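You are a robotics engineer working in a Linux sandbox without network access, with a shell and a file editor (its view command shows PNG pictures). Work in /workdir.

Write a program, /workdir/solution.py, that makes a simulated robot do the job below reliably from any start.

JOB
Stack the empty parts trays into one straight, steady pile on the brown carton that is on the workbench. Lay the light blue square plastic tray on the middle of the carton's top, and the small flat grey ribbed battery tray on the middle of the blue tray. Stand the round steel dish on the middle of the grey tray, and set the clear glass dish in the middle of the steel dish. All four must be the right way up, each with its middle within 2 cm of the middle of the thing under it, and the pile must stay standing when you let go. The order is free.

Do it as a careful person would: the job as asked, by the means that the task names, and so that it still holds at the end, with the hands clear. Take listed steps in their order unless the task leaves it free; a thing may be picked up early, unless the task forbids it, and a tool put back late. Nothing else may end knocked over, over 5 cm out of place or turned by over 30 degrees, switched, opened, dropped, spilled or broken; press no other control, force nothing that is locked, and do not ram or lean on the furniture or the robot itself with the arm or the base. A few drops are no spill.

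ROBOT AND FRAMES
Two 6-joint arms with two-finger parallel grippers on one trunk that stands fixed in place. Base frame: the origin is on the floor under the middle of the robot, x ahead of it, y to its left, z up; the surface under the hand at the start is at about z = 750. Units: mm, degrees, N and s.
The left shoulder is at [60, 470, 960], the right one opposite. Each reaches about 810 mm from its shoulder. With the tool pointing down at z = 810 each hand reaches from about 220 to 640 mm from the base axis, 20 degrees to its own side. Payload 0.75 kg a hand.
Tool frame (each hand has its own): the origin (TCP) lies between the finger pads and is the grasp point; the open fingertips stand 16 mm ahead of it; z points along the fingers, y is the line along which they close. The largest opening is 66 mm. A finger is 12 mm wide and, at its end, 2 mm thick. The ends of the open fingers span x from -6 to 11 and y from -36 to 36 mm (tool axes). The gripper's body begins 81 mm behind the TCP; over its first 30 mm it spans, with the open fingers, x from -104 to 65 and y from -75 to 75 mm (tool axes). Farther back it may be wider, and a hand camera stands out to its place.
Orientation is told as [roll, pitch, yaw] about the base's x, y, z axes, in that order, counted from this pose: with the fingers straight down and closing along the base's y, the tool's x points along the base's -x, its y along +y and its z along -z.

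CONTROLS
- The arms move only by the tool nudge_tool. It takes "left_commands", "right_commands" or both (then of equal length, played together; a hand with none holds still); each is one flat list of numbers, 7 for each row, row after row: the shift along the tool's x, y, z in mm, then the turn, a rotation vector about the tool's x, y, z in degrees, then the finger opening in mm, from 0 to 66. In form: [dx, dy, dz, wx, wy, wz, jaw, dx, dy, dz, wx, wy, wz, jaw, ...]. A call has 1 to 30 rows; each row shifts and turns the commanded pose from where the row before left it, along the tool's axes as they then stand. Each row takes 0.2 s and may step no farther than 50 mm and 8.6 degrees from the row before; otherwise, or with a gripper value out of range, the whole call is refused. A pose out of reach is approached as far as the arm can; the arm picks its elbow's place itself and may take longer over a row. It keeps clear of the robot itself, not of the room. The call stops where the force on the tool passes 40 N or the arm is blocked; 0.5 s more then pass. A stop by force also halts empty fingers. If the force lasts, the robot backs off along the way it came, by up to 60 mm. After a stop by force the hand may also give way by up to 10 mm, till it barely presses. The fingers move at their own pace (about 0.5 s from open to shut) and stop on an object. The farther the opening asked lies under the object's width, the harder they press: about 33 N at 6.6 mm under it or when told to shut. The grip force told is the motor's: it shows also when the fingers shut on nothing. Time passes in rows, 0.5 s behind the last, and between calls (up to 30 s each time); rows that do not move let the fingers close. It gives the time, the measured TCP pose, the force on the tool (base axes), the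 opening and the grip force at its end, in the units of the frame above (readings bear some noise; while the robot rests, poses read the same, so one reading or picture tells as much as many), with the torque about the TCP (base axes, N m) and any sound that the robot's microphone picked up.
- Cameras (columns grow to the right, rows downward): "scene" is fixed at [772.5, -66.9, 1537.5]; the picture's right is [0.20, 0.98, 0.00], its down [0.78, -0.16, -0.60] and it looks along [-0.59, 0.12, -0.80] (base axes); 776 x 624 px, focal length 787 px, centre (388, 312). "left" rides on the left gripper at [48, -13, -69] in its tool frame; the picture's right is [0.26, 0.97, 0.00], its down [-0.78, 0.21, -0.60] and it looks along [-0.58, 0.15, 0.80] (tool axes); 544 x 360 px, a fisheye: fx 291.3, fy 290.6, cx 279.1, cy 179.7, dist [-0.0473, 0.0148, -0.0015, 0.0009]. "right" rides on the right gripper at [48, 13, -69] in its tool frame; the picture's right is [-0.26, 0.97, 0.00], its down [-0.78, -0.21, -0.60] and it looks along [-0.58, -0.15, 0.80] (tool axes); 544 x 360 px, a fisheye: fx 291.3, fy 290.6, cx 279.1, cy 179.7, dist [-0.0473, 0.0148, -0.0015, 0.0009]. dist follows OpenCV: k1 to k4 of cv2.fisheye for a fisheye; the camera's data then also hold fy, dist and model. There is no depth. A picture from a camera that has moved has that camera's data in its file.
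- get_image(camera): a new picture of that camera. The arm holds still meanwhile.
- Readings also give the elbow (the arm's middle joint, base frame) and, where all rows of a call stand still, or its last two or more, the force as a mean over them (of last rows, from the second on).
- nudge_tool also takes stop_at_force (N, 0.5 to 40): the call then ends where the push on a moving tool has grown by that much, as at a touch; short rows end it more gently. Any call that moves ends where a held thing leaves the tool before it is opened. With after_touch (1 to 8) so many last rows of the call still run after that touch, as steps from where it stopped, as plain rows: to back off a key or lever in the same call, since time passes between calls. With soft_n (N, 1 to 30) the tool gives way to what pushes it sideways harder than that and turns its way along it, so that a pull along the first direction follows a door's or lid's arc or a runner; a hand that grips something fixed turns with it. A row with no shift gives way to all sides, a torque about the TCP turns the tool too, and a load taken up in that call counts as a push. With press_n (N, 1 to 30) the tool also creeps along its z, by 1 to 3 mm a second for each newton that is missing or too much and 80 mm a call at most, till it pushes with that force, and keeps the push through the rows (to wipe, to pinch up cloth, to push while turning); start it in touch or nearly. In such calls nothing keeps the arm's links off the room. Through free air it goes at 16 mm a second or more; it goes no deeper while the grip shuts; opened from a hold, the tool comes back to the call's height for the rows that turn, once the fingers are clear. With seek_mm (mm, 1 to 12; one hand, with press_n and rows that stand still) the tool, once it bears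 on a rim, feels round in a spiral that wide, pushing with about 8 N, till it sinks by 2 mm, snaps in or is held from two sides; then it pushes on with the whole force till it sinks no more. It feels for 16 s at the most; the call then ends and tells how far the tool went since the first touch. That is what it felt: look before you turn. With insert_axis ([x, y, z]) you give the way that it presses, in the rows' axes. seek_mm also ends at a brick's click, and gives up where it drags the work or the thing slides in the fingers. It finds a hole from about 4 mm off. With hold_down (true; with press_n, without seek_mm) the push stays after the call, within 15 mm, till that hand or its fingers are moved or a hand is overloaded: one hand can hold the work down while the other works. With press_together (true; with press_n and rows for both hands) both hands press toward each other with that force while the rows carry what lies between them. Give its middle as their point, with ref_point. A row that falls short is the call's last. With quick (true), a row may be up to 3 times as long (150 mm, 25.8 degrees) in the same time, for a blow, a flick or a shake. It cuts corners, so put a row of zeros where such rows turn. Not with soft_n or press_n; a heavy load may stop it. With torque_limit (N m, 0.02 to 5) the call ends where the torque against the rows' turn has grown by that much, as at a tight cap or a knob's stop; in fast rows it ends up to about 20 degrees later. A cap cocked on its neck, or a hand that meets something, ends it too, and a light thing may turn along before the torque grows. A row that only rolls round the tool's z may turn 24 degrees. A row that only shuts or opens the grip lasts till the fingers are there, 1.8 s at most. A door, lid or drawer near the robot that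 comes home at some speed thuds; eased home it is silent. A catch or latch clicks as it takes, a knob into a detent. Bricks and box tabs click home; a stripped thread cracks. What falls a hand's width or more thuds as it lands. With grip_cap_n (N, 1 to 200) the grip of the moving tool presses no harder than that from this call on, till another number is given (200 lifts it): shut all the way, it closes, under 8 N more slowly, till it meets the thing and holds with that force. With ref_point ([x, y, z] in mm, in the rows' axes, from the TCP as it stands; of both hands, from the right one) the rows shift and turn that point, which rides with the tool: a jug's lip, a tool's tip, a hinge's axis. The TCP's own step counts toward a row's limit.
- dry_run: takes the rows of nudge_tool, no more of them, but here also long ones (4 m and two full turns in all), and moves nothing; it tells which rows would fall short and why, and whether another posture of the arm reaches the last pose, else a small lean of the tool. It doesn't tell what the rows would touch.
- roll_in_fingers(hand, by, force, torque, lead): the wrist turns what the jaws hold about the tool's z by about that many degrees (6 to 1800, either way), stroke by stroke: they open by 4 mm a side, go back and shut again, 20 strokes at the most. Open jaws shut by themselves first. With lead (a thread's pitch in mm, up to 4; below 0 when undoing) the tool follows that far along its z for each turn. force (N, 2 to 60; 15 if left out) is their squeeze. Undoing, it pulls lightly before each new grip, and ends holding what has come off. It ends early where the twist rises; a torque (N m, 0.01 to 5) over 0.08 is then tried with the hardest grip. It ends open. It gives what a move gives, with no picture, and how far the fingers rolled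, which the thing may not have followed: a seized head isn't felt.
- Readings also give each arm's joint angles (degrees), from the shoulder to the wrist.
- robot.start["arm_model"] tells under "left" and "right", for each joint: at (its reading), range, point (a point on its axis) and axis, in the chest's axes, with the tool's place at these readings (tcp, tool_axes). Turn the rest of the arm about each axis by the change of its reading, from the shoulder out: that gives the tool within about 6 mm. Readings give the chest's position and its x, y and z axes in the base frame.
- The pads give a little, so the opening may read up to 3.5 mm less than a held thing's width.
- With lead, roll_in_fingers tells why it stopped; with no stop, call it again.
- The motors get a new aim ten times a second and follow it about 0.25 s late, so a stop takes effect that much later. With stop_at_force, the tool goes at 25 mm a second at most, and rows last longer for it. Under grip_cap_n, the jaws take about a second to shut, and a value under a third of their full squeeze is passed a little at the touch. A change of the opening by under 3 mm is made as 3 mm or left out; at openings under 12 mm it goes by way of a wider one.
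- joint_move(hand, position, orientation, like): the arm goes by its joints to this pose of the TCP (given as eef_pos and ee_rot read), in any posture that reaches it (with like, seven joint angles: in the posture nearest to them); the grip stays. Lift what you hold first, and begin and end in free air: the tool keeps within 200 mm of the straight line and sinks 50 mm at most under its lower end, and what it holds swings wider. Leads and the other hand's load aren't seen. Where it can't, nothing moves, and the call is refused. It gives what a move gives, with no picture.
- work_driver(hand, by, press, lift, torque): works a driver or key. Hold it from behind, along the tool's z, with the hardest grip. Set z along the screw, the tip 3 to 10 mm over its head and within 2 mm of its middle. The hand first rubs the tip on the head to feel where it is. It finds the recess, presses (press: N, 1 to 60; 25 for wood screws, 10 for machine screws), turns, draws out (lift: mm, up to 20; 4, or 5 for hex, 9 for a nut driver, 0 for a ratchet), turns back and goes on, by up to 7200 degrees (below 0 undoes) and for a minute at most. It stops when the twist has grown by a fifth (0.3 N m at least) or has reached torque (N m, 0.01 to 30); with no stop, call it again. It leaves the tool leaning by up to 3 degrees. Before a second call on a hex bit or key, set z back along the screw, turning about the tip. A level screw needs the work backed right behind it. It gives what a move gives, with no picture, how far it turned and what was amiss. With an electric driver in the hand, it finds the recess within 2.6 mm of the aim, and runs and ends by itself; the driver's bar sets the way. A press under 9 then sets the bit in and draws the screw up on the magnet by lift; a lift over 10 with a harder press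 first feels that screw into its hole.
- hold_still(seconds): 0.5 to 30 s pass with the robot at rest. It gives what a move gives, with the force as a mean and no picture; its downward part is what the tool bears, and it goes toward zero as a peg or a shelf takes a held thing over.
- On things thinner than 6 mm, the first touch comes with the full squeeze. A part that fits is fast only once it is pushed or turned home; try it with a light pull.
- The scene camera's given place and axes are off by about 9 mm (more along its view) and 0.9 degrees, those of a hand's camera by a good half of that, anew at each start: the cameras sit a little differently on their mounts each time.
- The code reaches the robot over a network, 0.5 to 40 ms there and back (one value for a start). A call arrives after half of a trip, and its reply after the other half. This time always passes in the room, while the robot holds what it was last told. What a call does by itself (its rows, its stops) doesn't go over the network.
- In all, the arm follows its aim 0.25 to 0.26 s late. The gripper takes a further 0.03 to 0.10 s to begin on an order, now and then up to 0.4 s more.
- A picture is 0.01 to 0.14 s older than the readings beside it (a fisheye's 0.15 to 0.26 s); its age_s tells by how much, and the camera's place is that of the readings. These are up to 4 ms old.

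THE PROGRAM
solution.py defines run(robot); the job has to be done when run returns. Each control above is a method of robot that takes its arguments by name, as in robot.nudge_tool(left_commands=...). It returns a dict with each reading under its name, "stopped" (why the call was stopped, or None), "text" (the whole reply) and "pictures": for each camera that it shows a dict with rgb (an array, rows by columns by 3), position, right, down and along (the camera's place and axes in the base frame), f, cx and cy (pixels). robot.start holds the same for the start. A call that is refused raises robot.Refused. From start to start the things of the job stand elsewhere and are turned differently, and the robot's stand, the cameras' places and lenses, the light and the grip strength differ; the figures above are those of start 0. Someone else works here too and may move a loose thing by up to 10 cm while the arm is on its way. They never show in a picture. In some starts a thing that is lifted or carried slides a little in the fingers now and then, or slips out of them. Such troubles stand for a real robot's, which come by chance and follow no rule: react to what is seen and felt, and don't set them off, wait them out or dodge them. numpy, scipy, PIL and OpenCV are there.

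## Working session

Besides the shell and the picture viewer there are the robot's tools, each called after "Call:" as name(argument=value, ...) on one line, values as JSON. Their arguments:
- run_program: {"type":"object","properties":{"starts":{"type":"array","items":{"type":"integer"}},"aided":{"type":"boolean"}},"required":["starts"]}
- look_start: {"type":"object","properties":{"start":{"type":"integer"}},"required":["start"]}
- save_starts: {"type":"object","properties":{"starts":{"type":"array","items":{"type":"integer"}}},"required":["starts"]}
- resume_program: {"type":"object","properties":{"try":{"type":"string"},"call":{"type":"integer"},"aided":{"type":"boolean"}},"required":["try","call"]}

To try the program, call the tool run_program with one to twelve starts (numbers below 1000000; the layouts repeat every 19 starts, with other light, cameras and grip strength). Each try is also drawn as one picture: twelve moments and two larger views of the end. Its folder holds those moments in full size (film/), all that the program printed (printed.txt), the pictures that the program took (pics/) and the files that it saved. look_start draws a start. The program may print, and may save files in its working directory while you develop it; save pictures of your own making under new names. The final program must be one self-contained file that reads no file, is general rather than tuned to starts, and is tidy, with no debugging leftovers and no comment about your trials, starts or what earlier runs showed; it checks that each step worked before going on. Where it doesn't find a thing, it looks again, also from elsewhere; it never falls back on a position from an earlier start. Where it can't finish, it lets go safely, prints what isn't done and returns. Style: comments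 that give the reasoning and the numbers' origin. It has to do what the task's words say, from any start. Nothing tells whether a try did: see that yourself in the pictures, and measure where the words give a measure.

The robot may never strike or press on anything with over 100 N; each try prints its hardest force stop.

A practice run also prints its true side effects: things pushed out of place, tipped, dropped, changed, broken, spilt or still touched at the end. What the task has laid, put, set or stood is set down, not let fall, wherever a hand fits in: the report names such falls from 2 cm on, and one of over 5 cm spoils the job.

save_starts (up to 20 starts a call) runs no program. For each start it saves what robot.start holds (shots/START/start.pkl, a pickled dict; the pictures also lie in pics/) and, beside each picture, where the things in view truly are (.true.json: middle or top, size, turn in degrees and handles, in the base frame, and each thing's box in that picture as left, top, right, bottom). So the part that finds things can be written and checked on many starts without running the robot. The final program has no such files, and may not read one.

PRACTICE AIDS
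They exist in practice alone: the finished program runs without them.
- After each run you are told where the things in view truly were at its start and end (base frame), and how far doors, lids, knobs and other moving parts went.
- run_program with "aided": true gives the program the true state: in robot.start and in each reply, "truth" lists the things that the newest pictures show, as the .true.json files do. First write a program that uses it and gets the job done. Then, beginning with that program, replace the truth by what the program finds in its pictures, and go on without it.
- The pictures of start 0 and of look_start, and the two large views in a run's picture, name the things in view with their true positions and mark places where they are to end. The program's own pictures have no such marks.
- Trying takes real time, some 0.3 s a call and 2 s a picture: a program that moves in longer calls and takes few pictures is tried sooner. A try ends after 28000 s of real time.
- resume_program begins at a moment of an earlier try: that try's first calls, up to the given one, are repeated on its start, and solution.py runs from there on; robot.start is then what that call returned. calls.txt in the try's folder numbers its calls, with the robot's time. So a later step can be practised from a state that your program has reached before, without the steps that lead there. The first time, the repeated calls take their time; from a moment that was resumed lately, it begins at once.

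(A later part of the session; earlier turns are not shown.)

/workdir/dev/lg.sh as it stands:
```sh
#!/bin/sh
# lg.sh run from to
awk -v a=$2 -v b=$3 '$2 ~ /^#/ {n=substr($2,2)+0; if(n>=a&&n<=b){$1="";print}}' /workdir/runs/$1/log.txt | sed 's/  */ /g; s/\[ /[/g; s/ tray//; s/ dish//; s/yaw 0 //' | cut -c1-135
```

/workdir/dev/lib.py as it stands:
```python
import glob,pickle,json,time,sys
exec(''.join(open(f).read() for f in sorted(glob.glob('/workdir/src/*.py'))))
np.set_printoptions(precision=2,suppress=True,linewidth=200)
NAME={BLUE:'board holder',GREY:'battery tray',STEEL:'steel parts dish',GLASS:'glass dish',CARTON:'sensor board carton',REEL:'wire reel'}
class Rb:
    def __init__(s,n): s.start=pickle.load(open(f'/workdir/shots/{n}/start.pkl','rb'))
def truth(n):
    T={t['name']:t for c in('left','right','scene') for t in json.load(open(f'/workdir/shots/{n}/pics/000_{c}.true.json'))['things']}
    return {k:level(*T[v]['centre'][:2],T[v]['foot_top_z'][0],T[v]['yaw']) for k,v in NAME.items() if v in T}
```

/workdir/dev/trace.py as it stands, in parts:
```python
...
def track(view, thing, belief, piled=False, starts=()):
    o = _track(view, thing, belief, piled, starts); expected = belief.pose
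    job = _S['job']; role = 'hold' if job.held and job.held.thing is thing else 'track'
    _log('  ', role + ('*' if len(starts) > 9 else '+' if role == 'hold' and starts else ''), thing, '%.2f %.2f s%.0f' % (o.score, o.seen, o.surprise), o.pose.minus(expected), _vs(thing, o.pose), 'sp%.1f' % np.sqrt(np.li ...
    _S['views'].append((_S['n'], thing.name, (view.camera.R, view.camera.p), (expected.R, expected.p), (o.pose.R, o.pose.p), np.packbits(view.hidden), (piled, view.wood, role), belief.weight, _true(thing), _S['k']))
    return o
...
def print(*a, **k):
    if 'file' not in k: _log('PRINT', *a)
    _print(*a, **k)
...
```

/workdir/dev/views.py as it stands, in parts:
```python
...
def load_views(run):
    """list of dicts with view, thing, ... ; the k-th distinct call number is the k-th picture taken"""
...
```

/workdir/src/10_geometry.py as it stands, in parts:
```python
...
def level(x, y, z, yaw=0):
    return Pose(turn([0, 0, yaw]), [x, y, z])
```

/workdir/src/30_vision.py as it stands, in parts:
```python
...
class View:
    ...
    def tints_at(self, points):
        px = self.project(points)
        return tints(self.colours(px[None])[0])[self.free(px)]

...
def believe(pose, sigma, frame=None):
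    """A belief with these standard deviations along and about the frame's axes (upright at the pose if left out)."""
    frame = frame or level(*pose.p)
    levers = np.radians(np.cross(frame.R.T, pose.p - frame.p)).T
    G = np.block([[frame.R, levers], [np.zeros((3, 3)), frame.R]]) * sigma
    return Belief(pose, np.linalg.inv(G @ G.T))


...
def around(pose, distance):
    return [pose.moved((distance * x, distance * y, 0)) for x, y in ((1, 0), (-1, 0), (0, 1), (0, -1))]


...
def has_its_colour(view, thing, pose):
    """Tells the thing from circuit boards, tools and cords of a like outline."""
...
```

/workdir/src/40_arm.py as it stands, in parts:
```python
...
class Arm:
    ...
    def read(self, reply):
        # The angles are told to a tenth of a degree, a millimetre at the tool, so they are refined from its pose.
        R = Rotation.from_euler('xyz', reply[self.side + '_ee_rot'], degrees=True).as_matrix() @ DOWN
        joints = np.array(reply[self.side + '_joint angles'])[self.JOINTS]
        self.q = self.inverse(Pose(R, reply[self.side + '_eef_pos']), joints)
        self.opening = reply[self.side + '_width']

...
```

```bash
cd /workdir && python3 dev/sum.py 030 | cut -c1-200 && sh dev/lg.sh 030_start272 0 110
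```

```text
== 030_start212 217 #158 cpu 41
   #33 blue left 8.5 lean 22 | looks 3 rel [0.1 0.5] tilt 0.1/0 | tracbl 0.70 holdbl 0.63 tracca 0.68
    #53 PRINT Trouble: the grey tray is no longer under the hand.
   #78 grey right 4.5 lean 35 | looks 3 rel [0.1 0. ] tilt 0.4/0 | tracgr 0.72 holdgr 0.64 tracbl 0.71
   #108 steel right 3.7 lean 29 | looks 3 rel [0.1 0.2] tilt 0.4/1 | tracst 0.80 holdst 0.77 tracbl 0.68
    #137 slid from 0.53 hold* glass dish 0.67 0.54 s1 [-0.9 0. -3.4 1. 3.5 -0.7] err [ 2.6 0.7 -0.5] yaw 0 tilt 2.1/1 sp1.5
    #145 slid from 0.60 hold* glass dish 0.67 0.51 s1 [ 0.9 -2.5 2.2 -3.7 -1.8 -0.3] err [ 3. -1.6 1.3] yaw 0 tilt 4.5/3 sp1.6
   #149 glass left 2.4 lean 22 | looks 4 rel [ 2.2 -0.9] tilt 0.5/2 | tracgl 0.68 holdgl 0.53 tracbl 0.81 tracst 0.44
   END blue 0 z800.0 t0 grey 4 z809.0 t0 steel 3 z817.5 t0 glass 0 z832.0 t3
== 030_start243 212 #157 cpu 36
   #28 blue left 5.3 lean 5 | looks 3 rel [0.1 0.8] tilt 0.2/0 | tracbl 0.83 holdbl 0.88 tracca 0.79
    #45 force [13.2, -29.8, -9.0]
    #57 slid from 0.59 hold* grey tray 0.78 0.66 s1 [ 1.7 0.2 -2.1 -0.4 4.9 0.4] err [ 8.3 -3. 0.1] yaw 0 tilt 3.3/2 sp1.0
   #60 grey left 5.2 lean 35 | looks 3 rel [ 3.9 -0.4] tilt 0.2/2 | tracgr 0.73 holdgr 0.59 tracbl 0.81
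    #62 slid from 0.69 hold* grey tray 0.77 0.70 s1 [ 2.4 0.5 -1.6 0.4 -1.5 -0.1] err [11.3 -3. -1.2] yaw -0 tilt 1.7/1 sp0.9
    #96 slid from 0.65 hold* steel dish 0.74 0.56 s1 [-0.7 3.2 -2.7 4.2 2. 1.7] err [-1.7 -0.8 0. ] yaw 0 tilt 3.3/3 sp1.6
    #99 force [19.1, 27.7, -3.4]
    #100 force [20.0, 28.4, -4.0]
   #102 steel right 2.9 lean 22 | looks 4 rel [2.6 0.4] tilt 0.1/0 | tracst 0.81 holdst 0.65 tracbl 0.77
    #137 slid from 0.55 hold* glass dish 0.82 0.46 s2 [-0.6 -3.2 -5.6 -3.6 1.3 -0.4] err [ 3.9 -4.1 1. ] yaw 0 tilt 3.1/1 sp1.8
   #148 glass left 0.4 lean 5 | looks 5 rel [ 1.8 -1.9] tilt 0.2/4 | tracgl 0.76 holdgl 0.55 tracbl 0.87 tracst 0.58
   END blue 0 z800.0 t0 grey 6 z809.0 t0 steel 6 z817.5 t0 glass 1 z832.0 t4
== 030_start250 218 #155 cpu 38
   #35 blue left 8.6 lean 22 | looks 3 rel [-0.4  0.7] tilt 0.6/1 | tracbl 0.74 holdbl 0.74 tracca 0.58
   #79 grey right 5.5 lean 35 | looks 4 rel [1.3 1.4] tilt 1.8/2 | tracgr 0.75 holdgr 0.65 tracbl 0.75
    #104 slid from 0.24 hold* steel dish 0.82 0.53 s4 [ 1.3 2.3 -8.1 1.6 1.4 1.2] err [-5.2 -0.4 2.6] yaw 0 tilt 1.8/1 sp1.5
   #109 steel right 3.6 lean 29 | looks 3 rel [ 0.3 -0.5] tilt 0.6/1 | tracst 0.85 holdst 0.24 tracbl 0.77 tracca 0.77
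   #146 glass left 2.2 lean 22 | looks 3 rel [1.3 0.6] tilt 0.3/1 | tracgl 0.70 holdgl 0.72 tracbl 0.75 tracst 0.59
   END blue 4 z800.0 t0 grey 1 z809.0 t0 steel 3 z817.5 t0 glass 0 z832.0 t2
== 030_start262 184 #131 cpu 35
   #28 blue left 5.7 lean 5 | looks 3 rel [-0.3 -0.1] tilt 0.2/0 | tracbl 0.85 holdbl 0.88 tracca 0.74
    #52 force [13.2, -31.7, -7.7]
    #58 slid from 0.63 hold+ grey tray 0.71 0.66 s1 [ 3.6 0.4 -0.8 0.1 2.3 0.4] err [ 9.2 -3.6 0.5] yaw 1 tilt 1.5/1 sp1.0
   #61 grey left 5.3 lean 35 | looks 3 rel [4.6 0.2] tilt 0.4/2 | tracgr 0.75 holdgr 0.63 tracbl 0.83
   #92 steel right 3.1 lean 22 | looks 3 rel [1.2 0.7] tilt 1.1/1 | tracst 0.84 holdst 0.83 tracbl 0.84
    #97 force [19.8, 26.7, -3.8]
    #115 slid from 0.76 hold+ glass dish 0.84 0.42 s1 [ 3.4 -2. -1. -0.2 -1.6 -0.4] err [ 3.9 -2.6 -0.2] yaw 0 tilt 1.9/0 sp2.2
   #122 glass left 0.5 lean 5 | looks 3 rel [ 1.3 -1.3] tilt 0.4/3 | tracgl 0.78 holdgl 0.76 tracbl 0.84 tracst 0.55
   END blue 1 z800.0 t0 grey 2 z809.0 t0 steel 4 z817.5 t0 glass 0 z832.0 t1
== 030_start269 265 #180 cpu 42
   #30 blue left 7.1 lean 22 | looks 3 rel [-0.1  0.6] tilt 0.7/0 | tracbl 0.76 holdbl 0.66 tracca 0.63
    #55 set_aside
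   #91 grey right 4.3 lean 35 | looks 3 rel [0.6 0.4] tilt 0.7/1 | tracgr 0.75 holdgr 0.71 tracbl 0.77
    #106 PRINT Trouble: the steel dish is no longer under the hand.
   #135 steel right 3.7 lean 29 | looks 3 rel [ 0.6 -0.4] tilt 0.5/2 | tracst 0.86 holdst 0.81 tracbl 0.70
    #163 slid from 0.68 hold+ glass dish 0.77 0.47 s1 [ 0.1 -2.9 -1.4 -2.6 2. -1.2] err [ 4.2 -0.5 1.3] yaw 0 tilt 2.3/1 sp1.7
   #171 glass left 2.2 lean 22 | looks 3 rel [ 1.7 -0.5] tilt 0.9/2 | tracgl 0.69 holdgl 0.68 tracbl 0.77 tracst 0.39
   END blue 4 z800.0 t0 grey 4 z809.0 t0 steel 3 z817.5 t0 glass 0 z832.0 t4
== 030_start272 972 #500 cpu 300
   #44 blue left 4.6 lean 14 | looks 6 rel [ 0.1 -0.1] tilt 0.3/0 | tracbl 0.70 holdbl 0.73 tracca 0.48
    #57 PRINT Trouble: the blue tray does not sit well on the carton.
    #115 PRINT Trouble: the pile cannot be checked, as the carton is not seen.
    #154 PRINT Trouble: the carton is nowhere to be seen.
    #199 PRINT Trouble: the carton is nowhere to be seen.
    #244 PRINT Trouble: the carton is nowhere to be seen.
    #289 PRINT Trouble: the carton is nowhere to be seen.
    #342 PRINT Trouble: the carton is nowhere to be seen.
    #391 PRINT Trouble: the carton is nowhere to be seen.
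    #446 PRINT Trouble: the carton is nowhere to be seen.
    #499 PRINT Trouble: the carton is nowhere to be seen.
    #500 PRINT Not done: the blue tray is not on the middle of the carton.
    #500 PRINT Not done: the grey tray is not on the middle of the blue tray.
    #500 PRINT Not done: the steel dish is not on the middle of the grey tray.
    #500 PRINT Not done: the glass dish is not on the middle of the steel dish.
   END blue 9 z800.0 t0
== 030_start277 204 #133 cpu 34
   #28 blue left 1.8 lean 5 | looks 3 rel [0.4 0.1] tilt 0.6/1 | tracbl 0.81 holdbl 0.83 tracca 0.77
    #56 slid from 0.63 hold* grey tray 0.72 0.68 s2 [ 0.5 2.1 -5. -5. -0.1 0.1] err [ 3. -2.2 -1.4] yaw 1 tilt 5.9/9 sp0.5
   #61 grey right 1.0 lean 5 | looks 3 rel [0.9 2.6] tilt 0.3/3 | tracgr 0.75 holdgr 0.63 tracbl 0.74
   #94 steel right 0.5 lean 5 | looks 3 rel [2.  0.3] tilt 0.2/1 | tracst 0.80 holdst 0.80 tracbl 0.74
   #124 glass left 1.4 lean 5 | looks 3 rel [1.1 1.8] tilt 0.3/2 | tracgl 0.73 holdgl 0.70 tracbl 0.87 tracst 0.52
   END blue 2 z800.0 t0 grey 3 z809.0 t0 steel 3 z817.5 t0 glass 0 z832.0 t1
== 030_start281 205 #146 cpu 38
   #24 blue left 6.3 lean 14 | looks 3 rel [-0.2  0.5] tilt 0.4/1 | tracbl 0.74 holdbl 0.84 tracca 0.61
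    #42 PRINT Trouble: the grey tray is no longer under the hand.
   #68 grey right 4.8 lean 35 | looks 3 rel [0.1 0.7] tilt 0.3/0 | tracgr 0.75 holdgr 0.66 tracbl 0.79
   #102 steel right 3.4 lean 29 | looks 3 rel [0.2 0.3] tilt 0.6/1 | tracst 0.86 holdst 0.69 tracbl 0.77
    #131 slid from 0.06 hold* glass dish 0.76 0.49 s9 [ -1.9 -3.4 -12.4 -4.4 3.7 -0.4] err [ 4. -4. 2.5] yaw 0 tilt 4.8/2 sp1.7
   #137 glass left 0.4 lean 5 | looks 3 rel [ 0.  -1.3] tilt 0.1/3 | tracgl 0.78 holdgl 0.06 tracbl 0.77 tracst 0.50
    #139 slid from 0.75 hold+ glass dish 0.84 0.48 s1 [ 1.6 -0.4 2.7 -0.4 -3.7 0. ] err [ 4.4 -3.9 3.4] yaw 0 tilt 3.7/5 sp1.9
   END blue 0 z800.0 t0 grey 1 z809.0 t0 steel 2 z817.5 t0 glass 0 z832.0 t5
== 030_start282 211 #150 cpu 37
   #28 blue left 3.3 lean 14 | looks 3 rel [0.3 0.8] tilt 0.4/1 | tracbl 0.80 holdbl 0.74 tracca 0.65
    #44 PRINT Trouble: the grey tray is no longer under the hand.
   #72 grey right 3.6 lean 22 | looks 3 rel [ 0.6 -0.6] tilt 0.4/1 | tracgr 0.74 holdgr 0.69 tracbl 0.77
   #105 steel right 1.0 lean 5 | looks 3 rel [1.7 1. ] tilt 0.2/1 | tracst 0.82 holdst 0.78 tracbl 0.85
   #141 glass left 1.3 lean 14 | looks 3 rel [3.  1.2] tilt 0.1/1 | tracgl 0.77 holdgl 0.88 tracbl 0.81 tracst 0.62
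   END blue 2 z800.0 t0 grey 2 z809.0 t0 steel 4 z817.5 t0 glass 0 z832.0 t2
== 030_start284 196 #138 cpu 31
   #28 blue left 5.3 lean 14 | looks 3 rel [0.5 0.4] tilt 0.2/0 | tracbl 0.69 holdbl 0.80 tracca 0.65
   #64 grey right 3.2 lean 29 | looks 4 rel [0.4 0.5] tilt 0.9/1 | tracgr 0.75 holdgr 0.67 tracbl 0.79
   #97 steel right 2.3 lean 14 | looks 3 rel [0.3 1.7] tilt 0.1/1 | tracst 0.83 holdst 0.78 tracbl 0.79
   #129 glass left 0.5 lean 5 | looks 3 rel [2.5 0.8] tilt 0.0/1 | tracgl 0.79 holdgl 0.76 tracbl 0.74 tracst 0.45
   END blue 1 z800.0 t0 grey 1 z809.0 t0 steel 2 z817.5 t0 glass 0 z832.0 t0
== 030_start285 192 #141 cpu 36
   #23 blue left 5.1 lean 14 | looks 3 rel [-0.2  0. ] tilt 0.3/0 | tracbl 0.79 holdbl 0.84 tracca 0.73
    #52 slid from 0.61 hold* grey tray 0.68 0.71 s1 [ 1.9 1.7 -1.5 1.1 -1.5 0.1] err [ 1.8 3.4 -1.1] yaw -0 tilt 1.7/1 sp0.7
   #55 grey right 5.6 lean 22 | looks 4 rel [2.7 1.5] tilt 0.4/1 | tracgr 0.69 holdgr 0.61 tracbl 0.77
    #70 PRINT Trouble: the steel dish is no longer under the hand.
   #97 steel right 1.0 lean 5 | looks 3 rel [ 2.1 -0.1] tilt 0.3/1 | tracst 0.77 holdst 0.70 tracbl 0.82
   #132 glass left 0.7 lean 5 | looks 3 rel [ 1.8 -1.5] tilt 0.2/2 | tracgl 0.78 holdgl 0.77 tracbl 0.74 tracst 0.60
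   END blue 3 z800.0 t0 grey 2 z809.0 t0 steel 2 z817.5 t0 glass 0 z832.0 t1
== 030_start290 192 #139 cpu 32
   #28 blue left 7.3 lean 22 | looks 3 rel [-0.4 -0.3] tilt 0.7/1 | tracbl 0.76 holdbl 0.76 tracca 0.66
   #63 grey right 4.4 lean 35 | looks 3 rel [-0.1 -0.2] tilt 0.1/0 | tracgr 0.75 holdgr 0.73 tracbl 0.75
   #96 steel right 3.7 lean 29 | looks 3 rel [0.6 0.1] tilt 0.6/1 | tracst 0.83 holdst 0.81 tracbl 0.75
   #130 glass left 1.6 lean 22 | looks 3 rel [1.  0.6] tilt 0.3/1 | tracgl 0.81 holdgl 0.85 tracbl 0.79 tracst 0.58
   END blue 2 z800.0 t0 grey 1 z809.0 t0 steel 2 z817.5 t0 glass 0 z832.0 t0
 #3 sight carton 0.87 1.00 z750 err [-5. -3.2 -5.6] yaw -0 tilt 0.4/0
 #3 sight blue 0.69 1.00 z790 err [-0.5 -8.5 -11.4] yaw 1 tilt 6.0/0 | 0.67 1.00 z750 err [4.1 -14.7 -24.7] yaw 1 tilt 5.3/0
 #3 sight grey 0.80 1.00 z750 err [-3.7 -8.1 -10.3] tilt 2.6/0 | 0.53 1.00 z750 err [-5.7 19.7 -2.8] yaw -2 tilt 1.8/0
 #3 sight steel 0.89 1.00 z750 err [-7.7 -0.5 -5. ] tilt 1.6/0 | 0.91 1.00 z750 err [-5.3 -10.7 -14.2] yaw 0 tilt 0.9/0
 #3 sight glass 0.91 1.00 z750 err [-4.3 -1.1 -2.6] tilt 0.1/0 | 0.47 1.00 z750 err [223.2 -613.7 5.4] yaw 0 tilt 0.9/0
 #3 PLAN blue left 4.3 lean 14 [444. 10. 41. -35.] [493. 4. 48. -15.] goal [411.2 73.9 800. ] -41
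 #3 inspect_pile
 #4 move [-1.1 3.3 -10.8 1.6 0.1 0.8]
 #5 sight carton 0.66 1.00 z750 err [8.4 0.1 0.6] yaw -3 tilt 3.4/0 | 0.36 1.00 z750 err [231. -85.4 -1.3] yaw -62 tilt 5.8/0
 #7 sight carton 0.66 1.00 z750 err [4.5 0.2 1.2] yaw -0 tilt 1.0/0 | 0.39 1.00 z750 err [260.8 -130.6 -1.1] yaw 50 tilt 7.2/0
 #7 PILE carto [416. 77. 750.] t0
 #9 sight blue 0.82 1.00 z790 err [1.2 1.6 -0.5] yaw -0 tilt 0.5/0 | 0.61 1.00 z750 err [35.8 -0.2 -31.1] yaw 90 tilt 0.4/0
 #9 PLAN blue left 4.6 lean 14 [441. 9. 41. -33.] [495. 4. 48. -14.] goal [418.7 77.1 800. ] -41
 #9 pick
 #12 track blue 0.70 0.62 s0 [-1.9 -3.5 0.3 0.5 -0.1 -0.1] err [-0. -1.7 0.3] tilt 0.5/0 sp0.5
 #17 track blue 0.73 0.69 s0 [-0. -0.2 0.3 0.5 -0.1 0. ] err [0. -2.4 0.3] tilt 0.6/0 sp0.5
 #18 move touch [0.5 1.6 0.8 0.2 -0.4 -0.1]
 #19 jaw 0 3.1 25.2 bias [-1.3 0.1 -0.2 3.5 0.4 1.1]
 #20 move [-0.3 2.6 -7.4 0.9 0.4 -0.1]
 #21 hold blue 0.73 0.49 s0 [0.7 0. 0.5 0.5 -0.1 -0. ] err [0. -3.1 1. ] yaw -0 tilt 1.6/1 sp0.5
 #21 hold+ blue 0.74 0.49 s0 [0.8 0.1 0.3 0.7 -0.2 -0. ] err [0.1 -3. 0.8] yaw -0 tilt 1.9/1 sp0.9
 #21 vantage [65. 37.5 50. ]
 #22 move [-0.1 1.7 -3.3 0.7 0.2 -0. ]
 #24 hold blue 0.80 0.49 s0 [0.6 -0.6 0.2 0.1 -0.2 -0.1] err [-0.9 -2.8 0.3] tilt 0.8/1 sp0.5
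 #24 hold+ blue 0.80 0.49 s0 [0.6 -0.6 0.1 0.1 -0.3 -0.2] err [-0.8 -2.8 0.2] tilt 0.8/1 sp0.8
 #24 track carton 0.75 0.31 s0 [-2.6 -2.2 0.1 0.1 0. 0.5] err [0.2 -2.2 0.1] tilt 0.1/0 sp2.4
 #24 line_up
 #26 move [-0. 1.3 -2.2 0.4 -0.3 -0.5]
 #27 hold blue 0.87 0.49 s0 [0.4 -0.6 -0. -0. 0.1 -0.2] err [-0.6 -3.9 0.9] yaw 1 tilt 0.4/0 sp0.5
 #27 hold+ blue 0.87 0.49 s0 [0.4 -0.6 -0.1 -0. 0.2 -0.2] err [-0.6 -3.9 0.9] yaw 1 tilt 0.4/0 sp0.8
 #27 track carton 0.53 0.35 s1 [-0.5 -1. -0.2 0.4 0. -0.1] err [-0.3 -3.3 -0.2] tilt 0.4/0 sp0.7
 #33 hold blue 0.88 0.50 s0 [0.4 -0.6 -0.4 -0.2 0.4 -0.2] err [-1.1 -3.3 0.5] tilt 0.4/0 sp0.5
 #33 hold+ blue 0.89 0.50 s0 [0.4 -0.6 -0.4 -0.1 0.5 -0.1] err [-1.1 -3.3 0.4] tilt 0.4/0 sp0.8
 #33 track carton 0.48 0.25 s0 [-0.2 -0.2 0. -0. 0. 0. ] err [-0.5 -3.3 0. ] tilt 0.1/0 sp0.8
 #33 vantage [65. 37.5 50. ]
 #35 move [0.3 -0.2 2.3 0.1 -0. -0.3]
 #37 hold blue 0.82 0.50 s0 [0.6 -0.7 -0.5 -0.4 0.3 -0.2] err [-0.9 -2.7 0.6] yaw 1 tilt 0.4/0 sp0.5
 #37 hold+ blue 0.82 0.50 s0 [0.6 -0.7 -0.6 -0.4 0.3 -0.2] err [-0.9 -2.7 0.5] yaw 1 tilt 0.5/0 sp0.8
 #37 track carton 0.72 0.30 s0 [0.3 0.5 -0. 0.1 0. 0.2] err [0. -2.7 -0. ] tilt 0.1/0 sp2.3
 #37 line_up
 #38 move [1.2 0.3 -3.3 0.4 0.1 -0.4]
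 #39 hold blue 0.85 0.50 s0 [0.4 -0.7 -0.7 -0.5 0.5 -0.3] err [-0.8 -3.5 0.7] yaw -0 tilt 0.5/1 sp0.5
 #39 hold+ blue 0.85 0.50 s0 [0.4 -0.7 -0.7 -0.5 0.6 -0.3] err [-0.8 -3.5 0.7] yaw -0 tilt 0.5/1 sp0.8
 #39 track carton 0.54 0.34 s0 [-0.4 -0.4 0.2 0.1 0.1 -0. ] err [-0.3 -3.1 0.2] tilt 0.2/0 sp0.7
 #44 hold blue 0.88 0.50 s0 [0.4 -0.7 -0.8 -0.6 0.7 -0.2] err [-0.4 -3.5 0.3] yaw 1 tilt 0.3/0 sp0.5
 #44 hold+ blue 0.88 0.50 s0 [0.4 -0.7 -0.9 -0.5 0.7 -0.2] err [-0.4 -3.5 0.2] yaw 1 tilt 0.3/0 sp0.8
 #44 track carton 0.49 0.28 s0 [-0.1 -0.4 0. -0.1 0.1 -0. ] err [-0.5 -3.4 0. ] tilt 0.1/0 sp0.8
 #44 lower
 #45 move touch [0.1 1. 3.8 0.1 -0.3 -0.2]
 #46 hold blue 0.88 0.50 s0 [0.4 -0.7 -1. -0.8 0.8 -0.1] err [-0.2 -4.4 0.9] tilt 0.3/0 sp0.5
 #46 hold+ blue 0.88 0.50 s0 [0.4 -0.6 -1.1 -0.7 0.8 -0.1] err [-0.1 -4.4 0.8] tilt 0.2/0 sp0.8
 #46 let_go
 #48 jaw 18 17.9 0.1 bias [-1.3 0.1 -0.2 3.5 0.4 1.1]
 #49 inspect_pile
 #50 move [-0.7 1.2 -2.9 0.2 0.1 0. ]
 #52 sight carton 0.65 1.00 z750 err [0.9 0.1 -0.6] yaw 1 tilt 0.3/0 | 0.57 0.86 z750 err [11.7 12.1 -4.2] tilt 3.6/0
 #52 track blue 0.79 1.00 s4 [2.3 7.5 0.2 0.3 0.2 -1. ] err [0.5 -1. 0.2] tilt 0.3/0 sp0.7
 #52 PILE carto [416. 77. 750.] t0 blue [419. 86. 800.] t0
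 #52 PLAN grey right 4.9 lean 29 [524. -32. 43. 70.] [550. -8. 41. 15.] goal [419.5 85. 808.5] 48
 #52 inspect_pile
 #53 move [0.9 -7. 10.1 1.1 -2.5 -0.1]
 #55 sight carton 0.68 0.80 z750 err [1.7 0.2 -1.5] yaw -4 tilt 1.9/0 | 0.52 0.69 z750 err [13.6 16. 0. ] yaw 85 tilt 0.9/0
 #55 track blue 0.50 1.00 s3 [2.2 0.6 -1.9 -1.2 0.5 -0.2] err [0.8 0.9 -1.9] yaw -0 tilt 1.3/0 sp1.0
 #57 sight carton 0.81 0.83 z750 err [-2.4 0.7 1. ] tilt 0.5/0 | 0.69 0.68 z750 err [25.9 2.7 1.4] yaw -90 tilt 0.7/0
 #57 track blue 0.58 1.00 s3 [0.3 1.6 -0.9 -1.1 0.9 0.1] err [-1.9 0.8 -0.9] yaw -0 tilt 1.5/0 sp1.0
 #57 PRINT Trouble: the blue does not sit well on the carton.
 #57 PLAN blue left 3.8 lean 14 [487. 4. 47. -13.] [493. 4. 48. -15.] goal [413.9 76.6 800. ] -41
 #57 inspect_pile
 #60 sight carton
 #62 sight carton
 #62 find
 #63 move [-0.1 -4.5 9.3 1.4 -1.7 -0.1]
 #64 sight carton
 #66 sight carton 0.54 0.89 z750 err [101.4 -694.1 11. ] yaw -44 tilt 8.3/0 | 0.56 0.85 z750 err [92.4 -675.1 17. ] yaw -46 tilt 8.3/0
 #69 sight carton 0.53 0.55 z750 err [31.3 -600.4 -0.7] yaw 42 tilt 1.0/0 | 0.52 0.51 z750 err [23.2 -601.4 -0.8] yaw 43 tilt 1.8/0
 #71 sight carton 0.58 0.58 z750 err [10. -590.5 1.5] yaw 42 tilt 1.4/0 | 0.50 0.55 z750 err [32.4 -572.9 -5.9] yaw -48 tilt 1.7/0
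 #73 sight carton 0.35 0.63 z750 err [-44.2 -587.8 1.8] yaw 43 tilt 3.1/0 | 0.35 0.71 z750 err [-31.8 -592. -8.4] yaw 42 tilt 1.3/0
 #75 sight carton 0.39 0.94 z750 err [-63.5 -582.9 0.5] yaw 41 tilt 0.6/0
 #77 sight carton 0.53 0.60 z750 err [18.3 -595.7 0.3] yaw 43 tilt 1.9/0 | 0.48 0.47 z750 err [-9.4 -576.2 -0.6] yaw -48 tilt 1.2/0
 #79 sight carton 0.44 0.61 z750 err [-2.3 -567. -0.2] yaw -46 tilt 3.1/0 | 0.37 0.64 z750 err [5.8 -586.1 1.9] yaw 42 tilt 0.7/0
 #82 sight carton 0.47 0.43 z750 err [125.3 -538.5 -0.8] yaw -27 tilt 1.8/0 | 0.44 0.43 z750 err [142.1 -571. -6.7] yaw -28 tilt 1.0/0
 #84 sight carton 0.42 0.92 z750 err [225.2 -75.5 -1.3] yaw 30 tilt 5.3/0 | 0.41 0.87 z750 err [237.5 -89.2 0.4] yaw 43 tilt 7.3/0
 #86 sight carton 0.42 1.00 z750 err [252.5 -131.3 2.2] yaw 47 tilt 4.4/0 | 0.40 1.00 z750 err [269. -134.8 -5.4] yaw 47 tilt 5.1/0
 #87 move [4.8 4.4 -6.3 1.2 -0.2 -0.4]
 #88 sight carton 0.45 0.89 z750 err [270. -123.3 -8.6] yaw 48 tilt 5.9/0 | 0.41 0.87 z750 err [249.5 -106.6 1.9] yaw 49 tilt 5.3/0
 #90 sight carton 0.42 0.68 z750 err [165.1 468.1 -2.5] yaw -50 tilt 1.7/0
 #93 sight carton 0.53 0.60 z750 err [-43.5 -48.4 0.2] yaw -2 tilt 1.4/0 | 0.45 0.66 z750 err [-33.9 -56.8 0.1] yaw 2 tilt 1.0/0
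 #96 sight carton
 #97 move [-0.5 -1.4 -9.7 1. 0.8 -0.7]
 #98 sight carton
 #101 sight carton 0.36 1.00 z750 err [238.9 -189.6 0.5] yaw 38 tilt 0.5/0 | 0.39 1.00 z750 err [192.3 -200.3 9.6] yaw 33 tilt 3.7/0
 #103 sight carton 0.42 1.00 z750 err [244.5 -209.4 0.3] yaw 48 tilt 1.6/0 | 0.37 1.00 z750 err [236.9 -204.1 4.1] yaw 42 tilt 0.1/0
 #105 sight carton 0.40 0.81 z750 err [259.5 -398.5 0.5] yaw -49 tilt 0.6/0 | 0.44 0.63 z750 err [195.8 -643.1 -2.4] yaw -45 tilt 3.6/0
 #108 sight carton 0.36 1.00 z750 err [207.8 392.8 -1.7] yaw -50 tilt 4.2/0 | 0.39 0.44 z750 err [-11.3 -8.1 -4.7] yaw -16 tilt 2.2/0
 #110 sight carton 0.35 0.65 z750 err [-66.3 462.7 14.3] yaw -48 tilt 0.8/0
```

```bash
cd /workdir && cat dev/show.py dev/mont.py dev/views.py dev/rank.py; ls runs/030_start272/pics | head -60
```

```text
"""show.py cols scale run:call,call ... ; first call at or after each number"""
exec(open('/workdir/dev/views.py').read())
cols,scale=int(sys.argv[1]),float(sys.argv[2]); ims=[]
for arg in sys.argv[3:]:
    run,calls=arg.split(':'); V=load_views(run)
    for n in map(int,calls.split(',')):
        n=min(d['n'] for d in V if d['n']>=n); D=[d for d in V if d['n']==n]; best={}
        for d in D:
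            if d['kind']=='track': best.setdefault(d['thing'],d['fit'])
            elif d['truth']:
                z=d['truth']['foot_top_z'][0]; F=list(search(d['view'],d['thing'],z,list(likely_poses(d['view'],d['thing'],z))))
                if F: best.setdefault(d['thing'],max(F,key=quality).pose)
        im=draw(D[0],list(best.items()),scale); ims.append(cv2.resize(im,None,fx=360*scale/im.shape[0],fy=360*scale/im.shape[0],interpolation=cv2.INTER_AREA) if D[0]['side']=='scene' else im)
sheet(ims,cols)
import sys
from PIL import Image, ImageDraw
# usage: mont.py cols width dir name name ...
cols, W = int(sys.argv[1]), int(sys.argv[2]); d = sys.argv[3]; names = sys.argv[4:]
ims = [Image.open((d + '/' + n if d != '-' else n) + ('' if n.endswith('.png') else '.png')).convert('RGB') for n in names]
ims = [im.resize((W, im.height * W // im.width)) for im in ims]
H = max(im.height for im in ims)
m = Image.new('RGB', (W * cols, H * ((len(ims) + cols - 1) // cols)))
for i, im in enumerate(ims):
    ImageDraw.Draw(im).text((3, 3), names[i][-24:], fill=(255, 0, 0)); m.paste(im, ((i % cols) * W, (i // cols) * H))
m.save('/tmp/m.png')
exec(open('/workdir/dev/lib.py').read())
def load_views(run):
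    """list of dicts with view, thing, ... ; the k-th distinct call number is the k-th picture taken"""
    recs,intr=pickle.load(open(f'/workdir/runs/{run}/views.pkl','rb'))
    files=[f for f in sorted(glob.glob(f'/workdir/runs/{run}/pics/*.png'),key=lambda f:int(f.split('/')[-1].split('_')[0])) if '/000_' not in f]
    cams=[np.array(json.load(open(f[:-3]+'json'))['position']) for f in files]
    out=[];k=-1;last=None
    for r in recs:
        n,name,cam=r[:3]
        if len(r)>9: k=r[9]
        elif n!=last:
            k+=1
            while np.linalg.norm(cams[k]-cam[1])>45: k+=1
        last=n
        f=files[k]; side=f.split('_')[-1][:-4]
        pic=dict(intr[side]); pic['rgb']=cv2.imread(f)[...,::-1]
        v=View(pic,Pose(*cam)); v.hidden=np.unpackbits(r[5])[:v.hidden.size].reshape(v.hidden.shape).copy()
        d=dict(n=n,thing=next(t for t in ORDER if t.name==name),view=v,file=f,side=side,truth=r[8])
        if r[3] is None: d['kind']='sight'; v.wood=r[6]
        else: d.update(kind='track',expected=Pose(*r[3]),fit=Pose(*r[4]),piled=r[6][0],role=r[6][2],belief=Belief(Pose(*r[3]),r[7])); v.wood=r[6][1]
        out.append(d)
    return out
def draw(d,poses,scale=2):
    v=d['view']; im=cv2.resize(cv2.imread(d['file']),None,fx=scale,fy=scale,interpolation=cv2.INTER_CUBIC)
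    for (thing,pose),col in zip(poses,[(0,255,0),(0,0,255),(255,0,255),(255,255,0),(0,255,255),(255,255,255)]*3):
        e=thing.edges(pose.inv()(v.camera.p),True); px=v.project(pose(e[:,:3]))
        for p,fr in zip(px,v.free(px)):
            if fr: cv2.circle(im,tuple(int(x) for x in (p+0.5)*scale-0.5),1,col,-1)
    cv2.putText(im,'#%d '%d['n']+d['file'].split('/')[-1],(3,14),0,0.5,(0,255,0),1)
    return im
def sheet(ims,cols,out='/tmp/m.png'):
    h=max(i.shape[0] for i in ims); w=max(i.shape[1] for i in ims)
    ims=[cv2.copyMakeBorder(i,0,h-i.shape[0],0,w-i.shape[1],0) for i in ims]
    while len(ims)%cols: ims.append(np.zeros_like(ims[0]))
    cv2.imwrite(out,np.vstack([np.hstack(ims[i:i+cols]) for i in range(0,len(ims),cols)]))
exec(open('/workdir/dev/lib.py').read())
import os
D={int(s.split('/')[-1]):s for s in glob.glob('/workdir/shots/*')}
D.update({int(s.split('start')[-1]):s for s in glob.glob('/workdir/runs/02[016]*')})
intr={s:Rb(0).start['pictures'][s] for s in('left','right','scene')}
R=[]
for n,d in sorted(D.items()):
    for s in('left','right','scene'):
        j=json.load(open(f'{d}/pics/000_{s}.json')); rgb=cv2.imread(f'{d}/pics/000_{s}.png')[...,::-1]
        pic={**intr[s],**{k:v for k,v in j.items() if k in intr[s]},'rgb':rgb}; v=View(pic,camera_of(pic)); w=v.bench_tint()
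        px=v.project(np.array([(x, y, BENCH) for x in range(250, 650, 8) for y in range(-450, 450, 8)])); px=np.round(px[v.free(px)]).astype(int)
        g=rgb.astype(np.float32).mean(2); c=rgb[px[:,1],px[:,0]]; lit=c.mean(1)>np.median(c.mean(1))*0.75
        gr=np.hypot(*np.gradient(cv2.GaussianBlur(g,(0,0),0.5))); rng=cv2.dilate(g,np.ones((9,9)))-cv2.erode(g,np.ones((9,9)))
        sharp=np.percentile((gr/(rng+1))[rng>90],95)
        ch=rgb[...,2].astype(np.float32)-rgb[...,0]; noise=np.median(np.abs(ch-cv2.GaussianBlur(ch,(0,0),1.5))[px[lit,1],px[lit,0]])
        R.append((n,s,w[0],w[1],(c[lit,1]>=250).mean(),sharp,noise))
for name,k,sg in(('bright',2,-1),('dark',2,1),('blue',3,-1),('red',3,1),('blur',5,1),('sharp',5,-1),('noise',6,-1)):
    for grp in(('left',),('right',),('scene',)):
        a=sorted([r for r in R if r[1] in grp],key=lambda r:sg*r[k])
        print(name,grp[0],' '.join('%d:%.2f'%(r[0],r[k]) for r in a[:6]),'| med %.2f'%a[len(a)//2][k])
print([r for r in R if r[0]==307 and r[1]=='left'],len(D))
000_left.json
000_left.png
000_right.json
000_right.png
000_scene.json
000_scene.png
004_scene.json
004_scene.png
007_left.json
007_left.png
009_left.json
009_left.png
012_left.json
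012_left.png
016_left.json
016_left.png
021_left.json
021_left.png
026_left.json
026_left.png
030_left.json
030_left.png
033_left.json
033_left.png
040_left.json
040_left.png
045_left.json
045_left.png
047_left.json
047_left.png
053_left.json
053_left.png
056_left.json
056_left.png
063_left.json
063_left.png
067_right.json
067_right.png
070_right.json
070_right.png
074_left.json
074_left.png
077_left.json
077_left.png
079_scene.json
079_scene.png
082_left.json
082_left.png
086_right.json
086_right.png
088_right.json
088_right.png
091_right.json
091_right.png
093_right.json
093_right.png
095_right.json
095_right.png
098_right.json
098_right.png
```

```bash
cd /workdir && python3 dev/mont.py 3 520 runs/030_start272/pics 000_right 056_left 063_left 067_right 070_right 074_left 077_left 079_scene 004_scene
```

```text
(no output)
```

View /tmp/m.png

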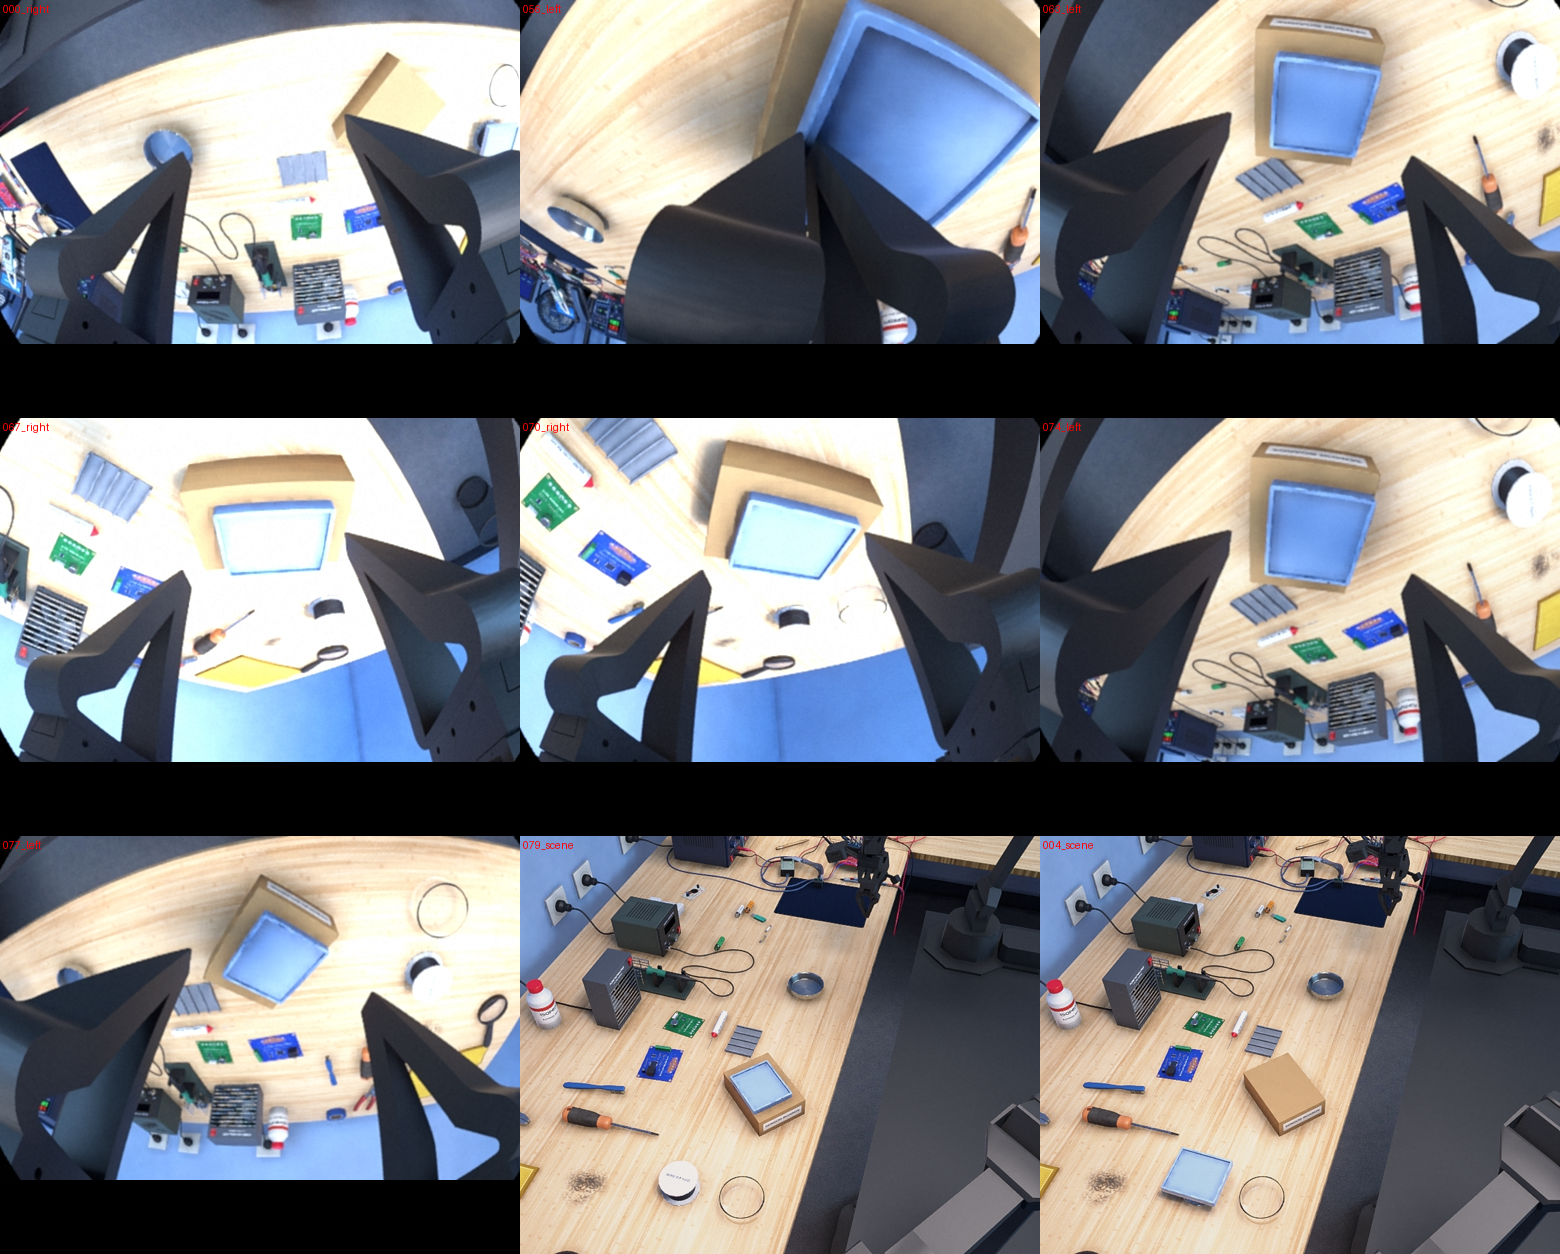

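```bash
cd /workdir && cat > /tmp/a.py <<'E'
exec(open('/workdir/dev/views.py').read())
V=load_views('030_start272')
for d in V:
    if 30<d['n']<58 and d['thing'] is BLUE and d['truth']: print(d['n'],d['truth']['centre'],d['truth']['yaw'],d['truth']['tilt'])
for d in V:
    if d['n'] in (60,62,64) and d['thing'] is CARTON:
        t=d['truth']; v=d['view']; p=level(*t['centre'][:2],750,t['yaw'])
        f=track(v,CARTON,believe(p,(12,12,8,3,3,6)),False,around(p,8))
        grid = np.mgrid[-1:1:19j, -1:1:19j].reshape(2, -1).T * CARTON.half * 0.9
        ins=v.tints_at(f.pose(np.c_[grid,np.full(len(grid),50)]))
        print(d['n'],round(f.score,2),has_its_colour(v,CARTON,f.pose),np.percentile(ins[:,1]-v.wood[1],[10,25,50,75]).round(2))
E
python3 /tmp/a.py; sed -n 1,200p runs/030_start272/joints.txt | awk '$1>=38 && $1<=50' | cut -c1-260; sed -n 44,52p runs/030_start272/calls.txt | cut -c1-400; cat dev/lib.py
```

```text
33 [417.0, 77.0, 811.0] 139.0 0
33 [417.0, 77.0, 811.0] 139.0 0
37 [481.0, 114.0, 854.0] 138.0 0
37 [481.0, 114.0, 854.0] 138.0 0
39 [418.0, 78.0, 828.0] 139.0 1
39 [418.0, 78.0, 828.0] 139.0 1
44 [416.0, 78.0, 812.0] 139.0 0
44 [416.0, 78.0, 812.0] 139.0 0
46 [416.0, 79.0, 807.0] 139.0 0
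46 [416.0, 79.0, 807.0] 139.0 0
52 [419.0, 86.0, 807.0] 138.0 0
55 [419.0, 86.0, 807.0] 138.0 0
57 [419.0, 86.0, 807.0] 138.0 0
60 0.62 False [-0.35 -0.09  0.63  0.69]
62 0.63 False [-0.34 -0.23  0.37  0.54]
64 0.86 False [-0.19  0.    0.52  0.54]
38 left 60 46.97 35.43 74.57 -5.96 55.79 4.56 46.6 35.2 73.22 -4.64 56.28 3.85 55.16 32.3 79.89 -7.36 51.28 14.36 55.11 35.44 79.75 -8.27 51.6 14.29 -0.26 -2.57 -1.11 0.89 -0.13 -0.68 -0.05 -0.2 -0.26 1.02 0.27 -0.44 -62.43 -36.93 -25.59
40 left 40 55.11 35.44 79.75 -8.27 51.6 14.29 55.16 32.34 79.89 -7.36 51.28 14.36 55.37 36.34 81.1 -7.9 48.45 15.29 55.33 36.8 81.33 -8.86 48.37 15.73 -0.26 -2.57 -1.11 0.9 -0.22 -0.68 0.0 -0.2 -0.06 1.02 0.27 -0.19 -1.46 0.0 -18.84
41 left 40 55.33 36.8 81.33 -8.86 48.37 15.73 55.37 36.34 81.1 -7.9 48.45 15.29 55.37 33.96 80.06 -7.9 48.93 15.29 55.35 36.76 81.38 -8.98 48.69 15.72 -0.26 -2.57 -1.11 0.9 -0.07 -0.68 0.0 -0.23 -0.14 1.02 0.27 -0.32 -0.57 1.18 -0.12
42 left 40 55.35 36.76 81.38 -8.98 48.69 15.72 55.37 33.96 80.06 -7.9 48.93 15.29 55.37 33.74 79.84 -7.72 48.93 15.29 55.31 36.79 80.91 -8.85 49.01 15.65 -0.26 -2.57 -1.11 0.9 -0.07 -0.68 0.0 -0.23 -0.14 1.02 0.27 -0.32 1.0 -1.22 2.01
43 left 40 55.31 36.79 80.91 -8.85 49.01 15.65 55.37 33.74 79.84 -7.72 48.93 15.29 55.43 33.49 81.02 -7.72 48.59 15.29 55.33 36.42 81.51 -8.82 48.25 15.7 -0.26 -2.57 -1.11 0.9 -0.07 -0.68 0.0 -0.23 -0.14 1.02 0.27 -0.32 -0.4 -0.15 0.81
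45 left 30 55.33 36.42 81.51 -8.82 48.25 15.7 55.43 33.49 81.02 -7.72 48.59 15.29 55.48 37.18 81.03 -8.24 47.42 15.29 55.52 36.86 81.71 -9.52 47.7 15.76 -0.26 -2.57 -1.11 0.9 -0.07 -0.68 0.0 -0.23 -0.14 1.02 0.27 -0.32 -0.16 0.13 -4.69
47 left 40 55.52 36.86 81.71 -9.52 47.7 15.76 55.48 37.18 81.03 -8.24 47.42 15.29 55.52 36.86 81.71 -9.52 47.7 15.76 55.69 36.86 81.75 -10.11 47.7 16.23 -0.26 -2.57 -1.11 0.9 -0.07 -0.68 0.0 -0.23 -0.14 1.02 0.27 -0.32 -0.12 -0.03 0.02
48 left 120 55.69 36.86 81.75 -10.11 47.7 16.23 55.52 36.86 81.71 -9.52 47.7 15.76 55.52 36.86 81.71 -9.52 47.7 15.76 55.77 36.95 81.75 -10.68 47.71 16.33 -0.26 -2.57 -1.11 0.9 -0.07 -0.68 0.0 -0.23 -0.14 1.02 0.27 -0.32 0.48 0.47 -0.68
49 left 40 55.77 36.95 81.75 -10.68 47.71 16.33 55.52 36.86 81.71 -9.52 47.7 15.76 55.88 32.12 79.44 -9.34 51.41 15.22 56.04 35.25 80.01 -10.56 51.91 15.86 -0.26 -2.57 -1.11 0.9 -0.07 -0.68 0.0 -0.23 -0.14 1.02 0.27 -0.32 -1.69 -0.44 22.13
50 left 80 56.04 35.25 80.01 -10.56 51.91 15.86 55.88 32.15 79.44 -9.34 51.41 15.22 55.88 31.38 78.27 -9.36 53.9 14.86 56.03 34.12 79.51 -10.42 53.76 15.6 -0.26 -2.63 -0.85 0.9 -0.07 -0.68 0.0 -0.23 -0.14 1.02 -0.11 -0.32 -0.72 1.23 11.99
44 61.8 s get_image
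45 63.9 s nudge_tool
46 63.9 s get_image
47 64.9 s nudge_tool
48 66.7 s nudge_tool
49 68.9 s nudge_tool
50 69.8 s nudge_tool
51 71.3 s nudge_tool
52 71.3 s get_image
import glob,pickle,json,time,sys
exec(''.join(open(f).read() for f in sorted(glob.glob('/workdir/src/*.py'))))
np.set_printoptions(precision=2,suppress=True,linewidth=200)
NAME={BLUE:'board holder',GREY:'battery tray',STEEL:'steel parts dish',GLASS:'glass dish',CARTON:'sensor board carton',REEL:'wire reel'}
class Rb:
    def __init__(s,n): s.start=pickle.load(open(f'/workdir/shots/{n}/start.pkl','rb'))
def truth(n):
    T={t['name']:t for c in('left','right','scene') for t in json.load(open(f'/workdir/shots/{n}/pics/000_{c}.true.json'))['things']}
    return {k:level(*T[v]['centre'][:2],T[v]['foot_top_z'][0],T[v]['yaw']) for k,v in NAME.items() if v in T}
```

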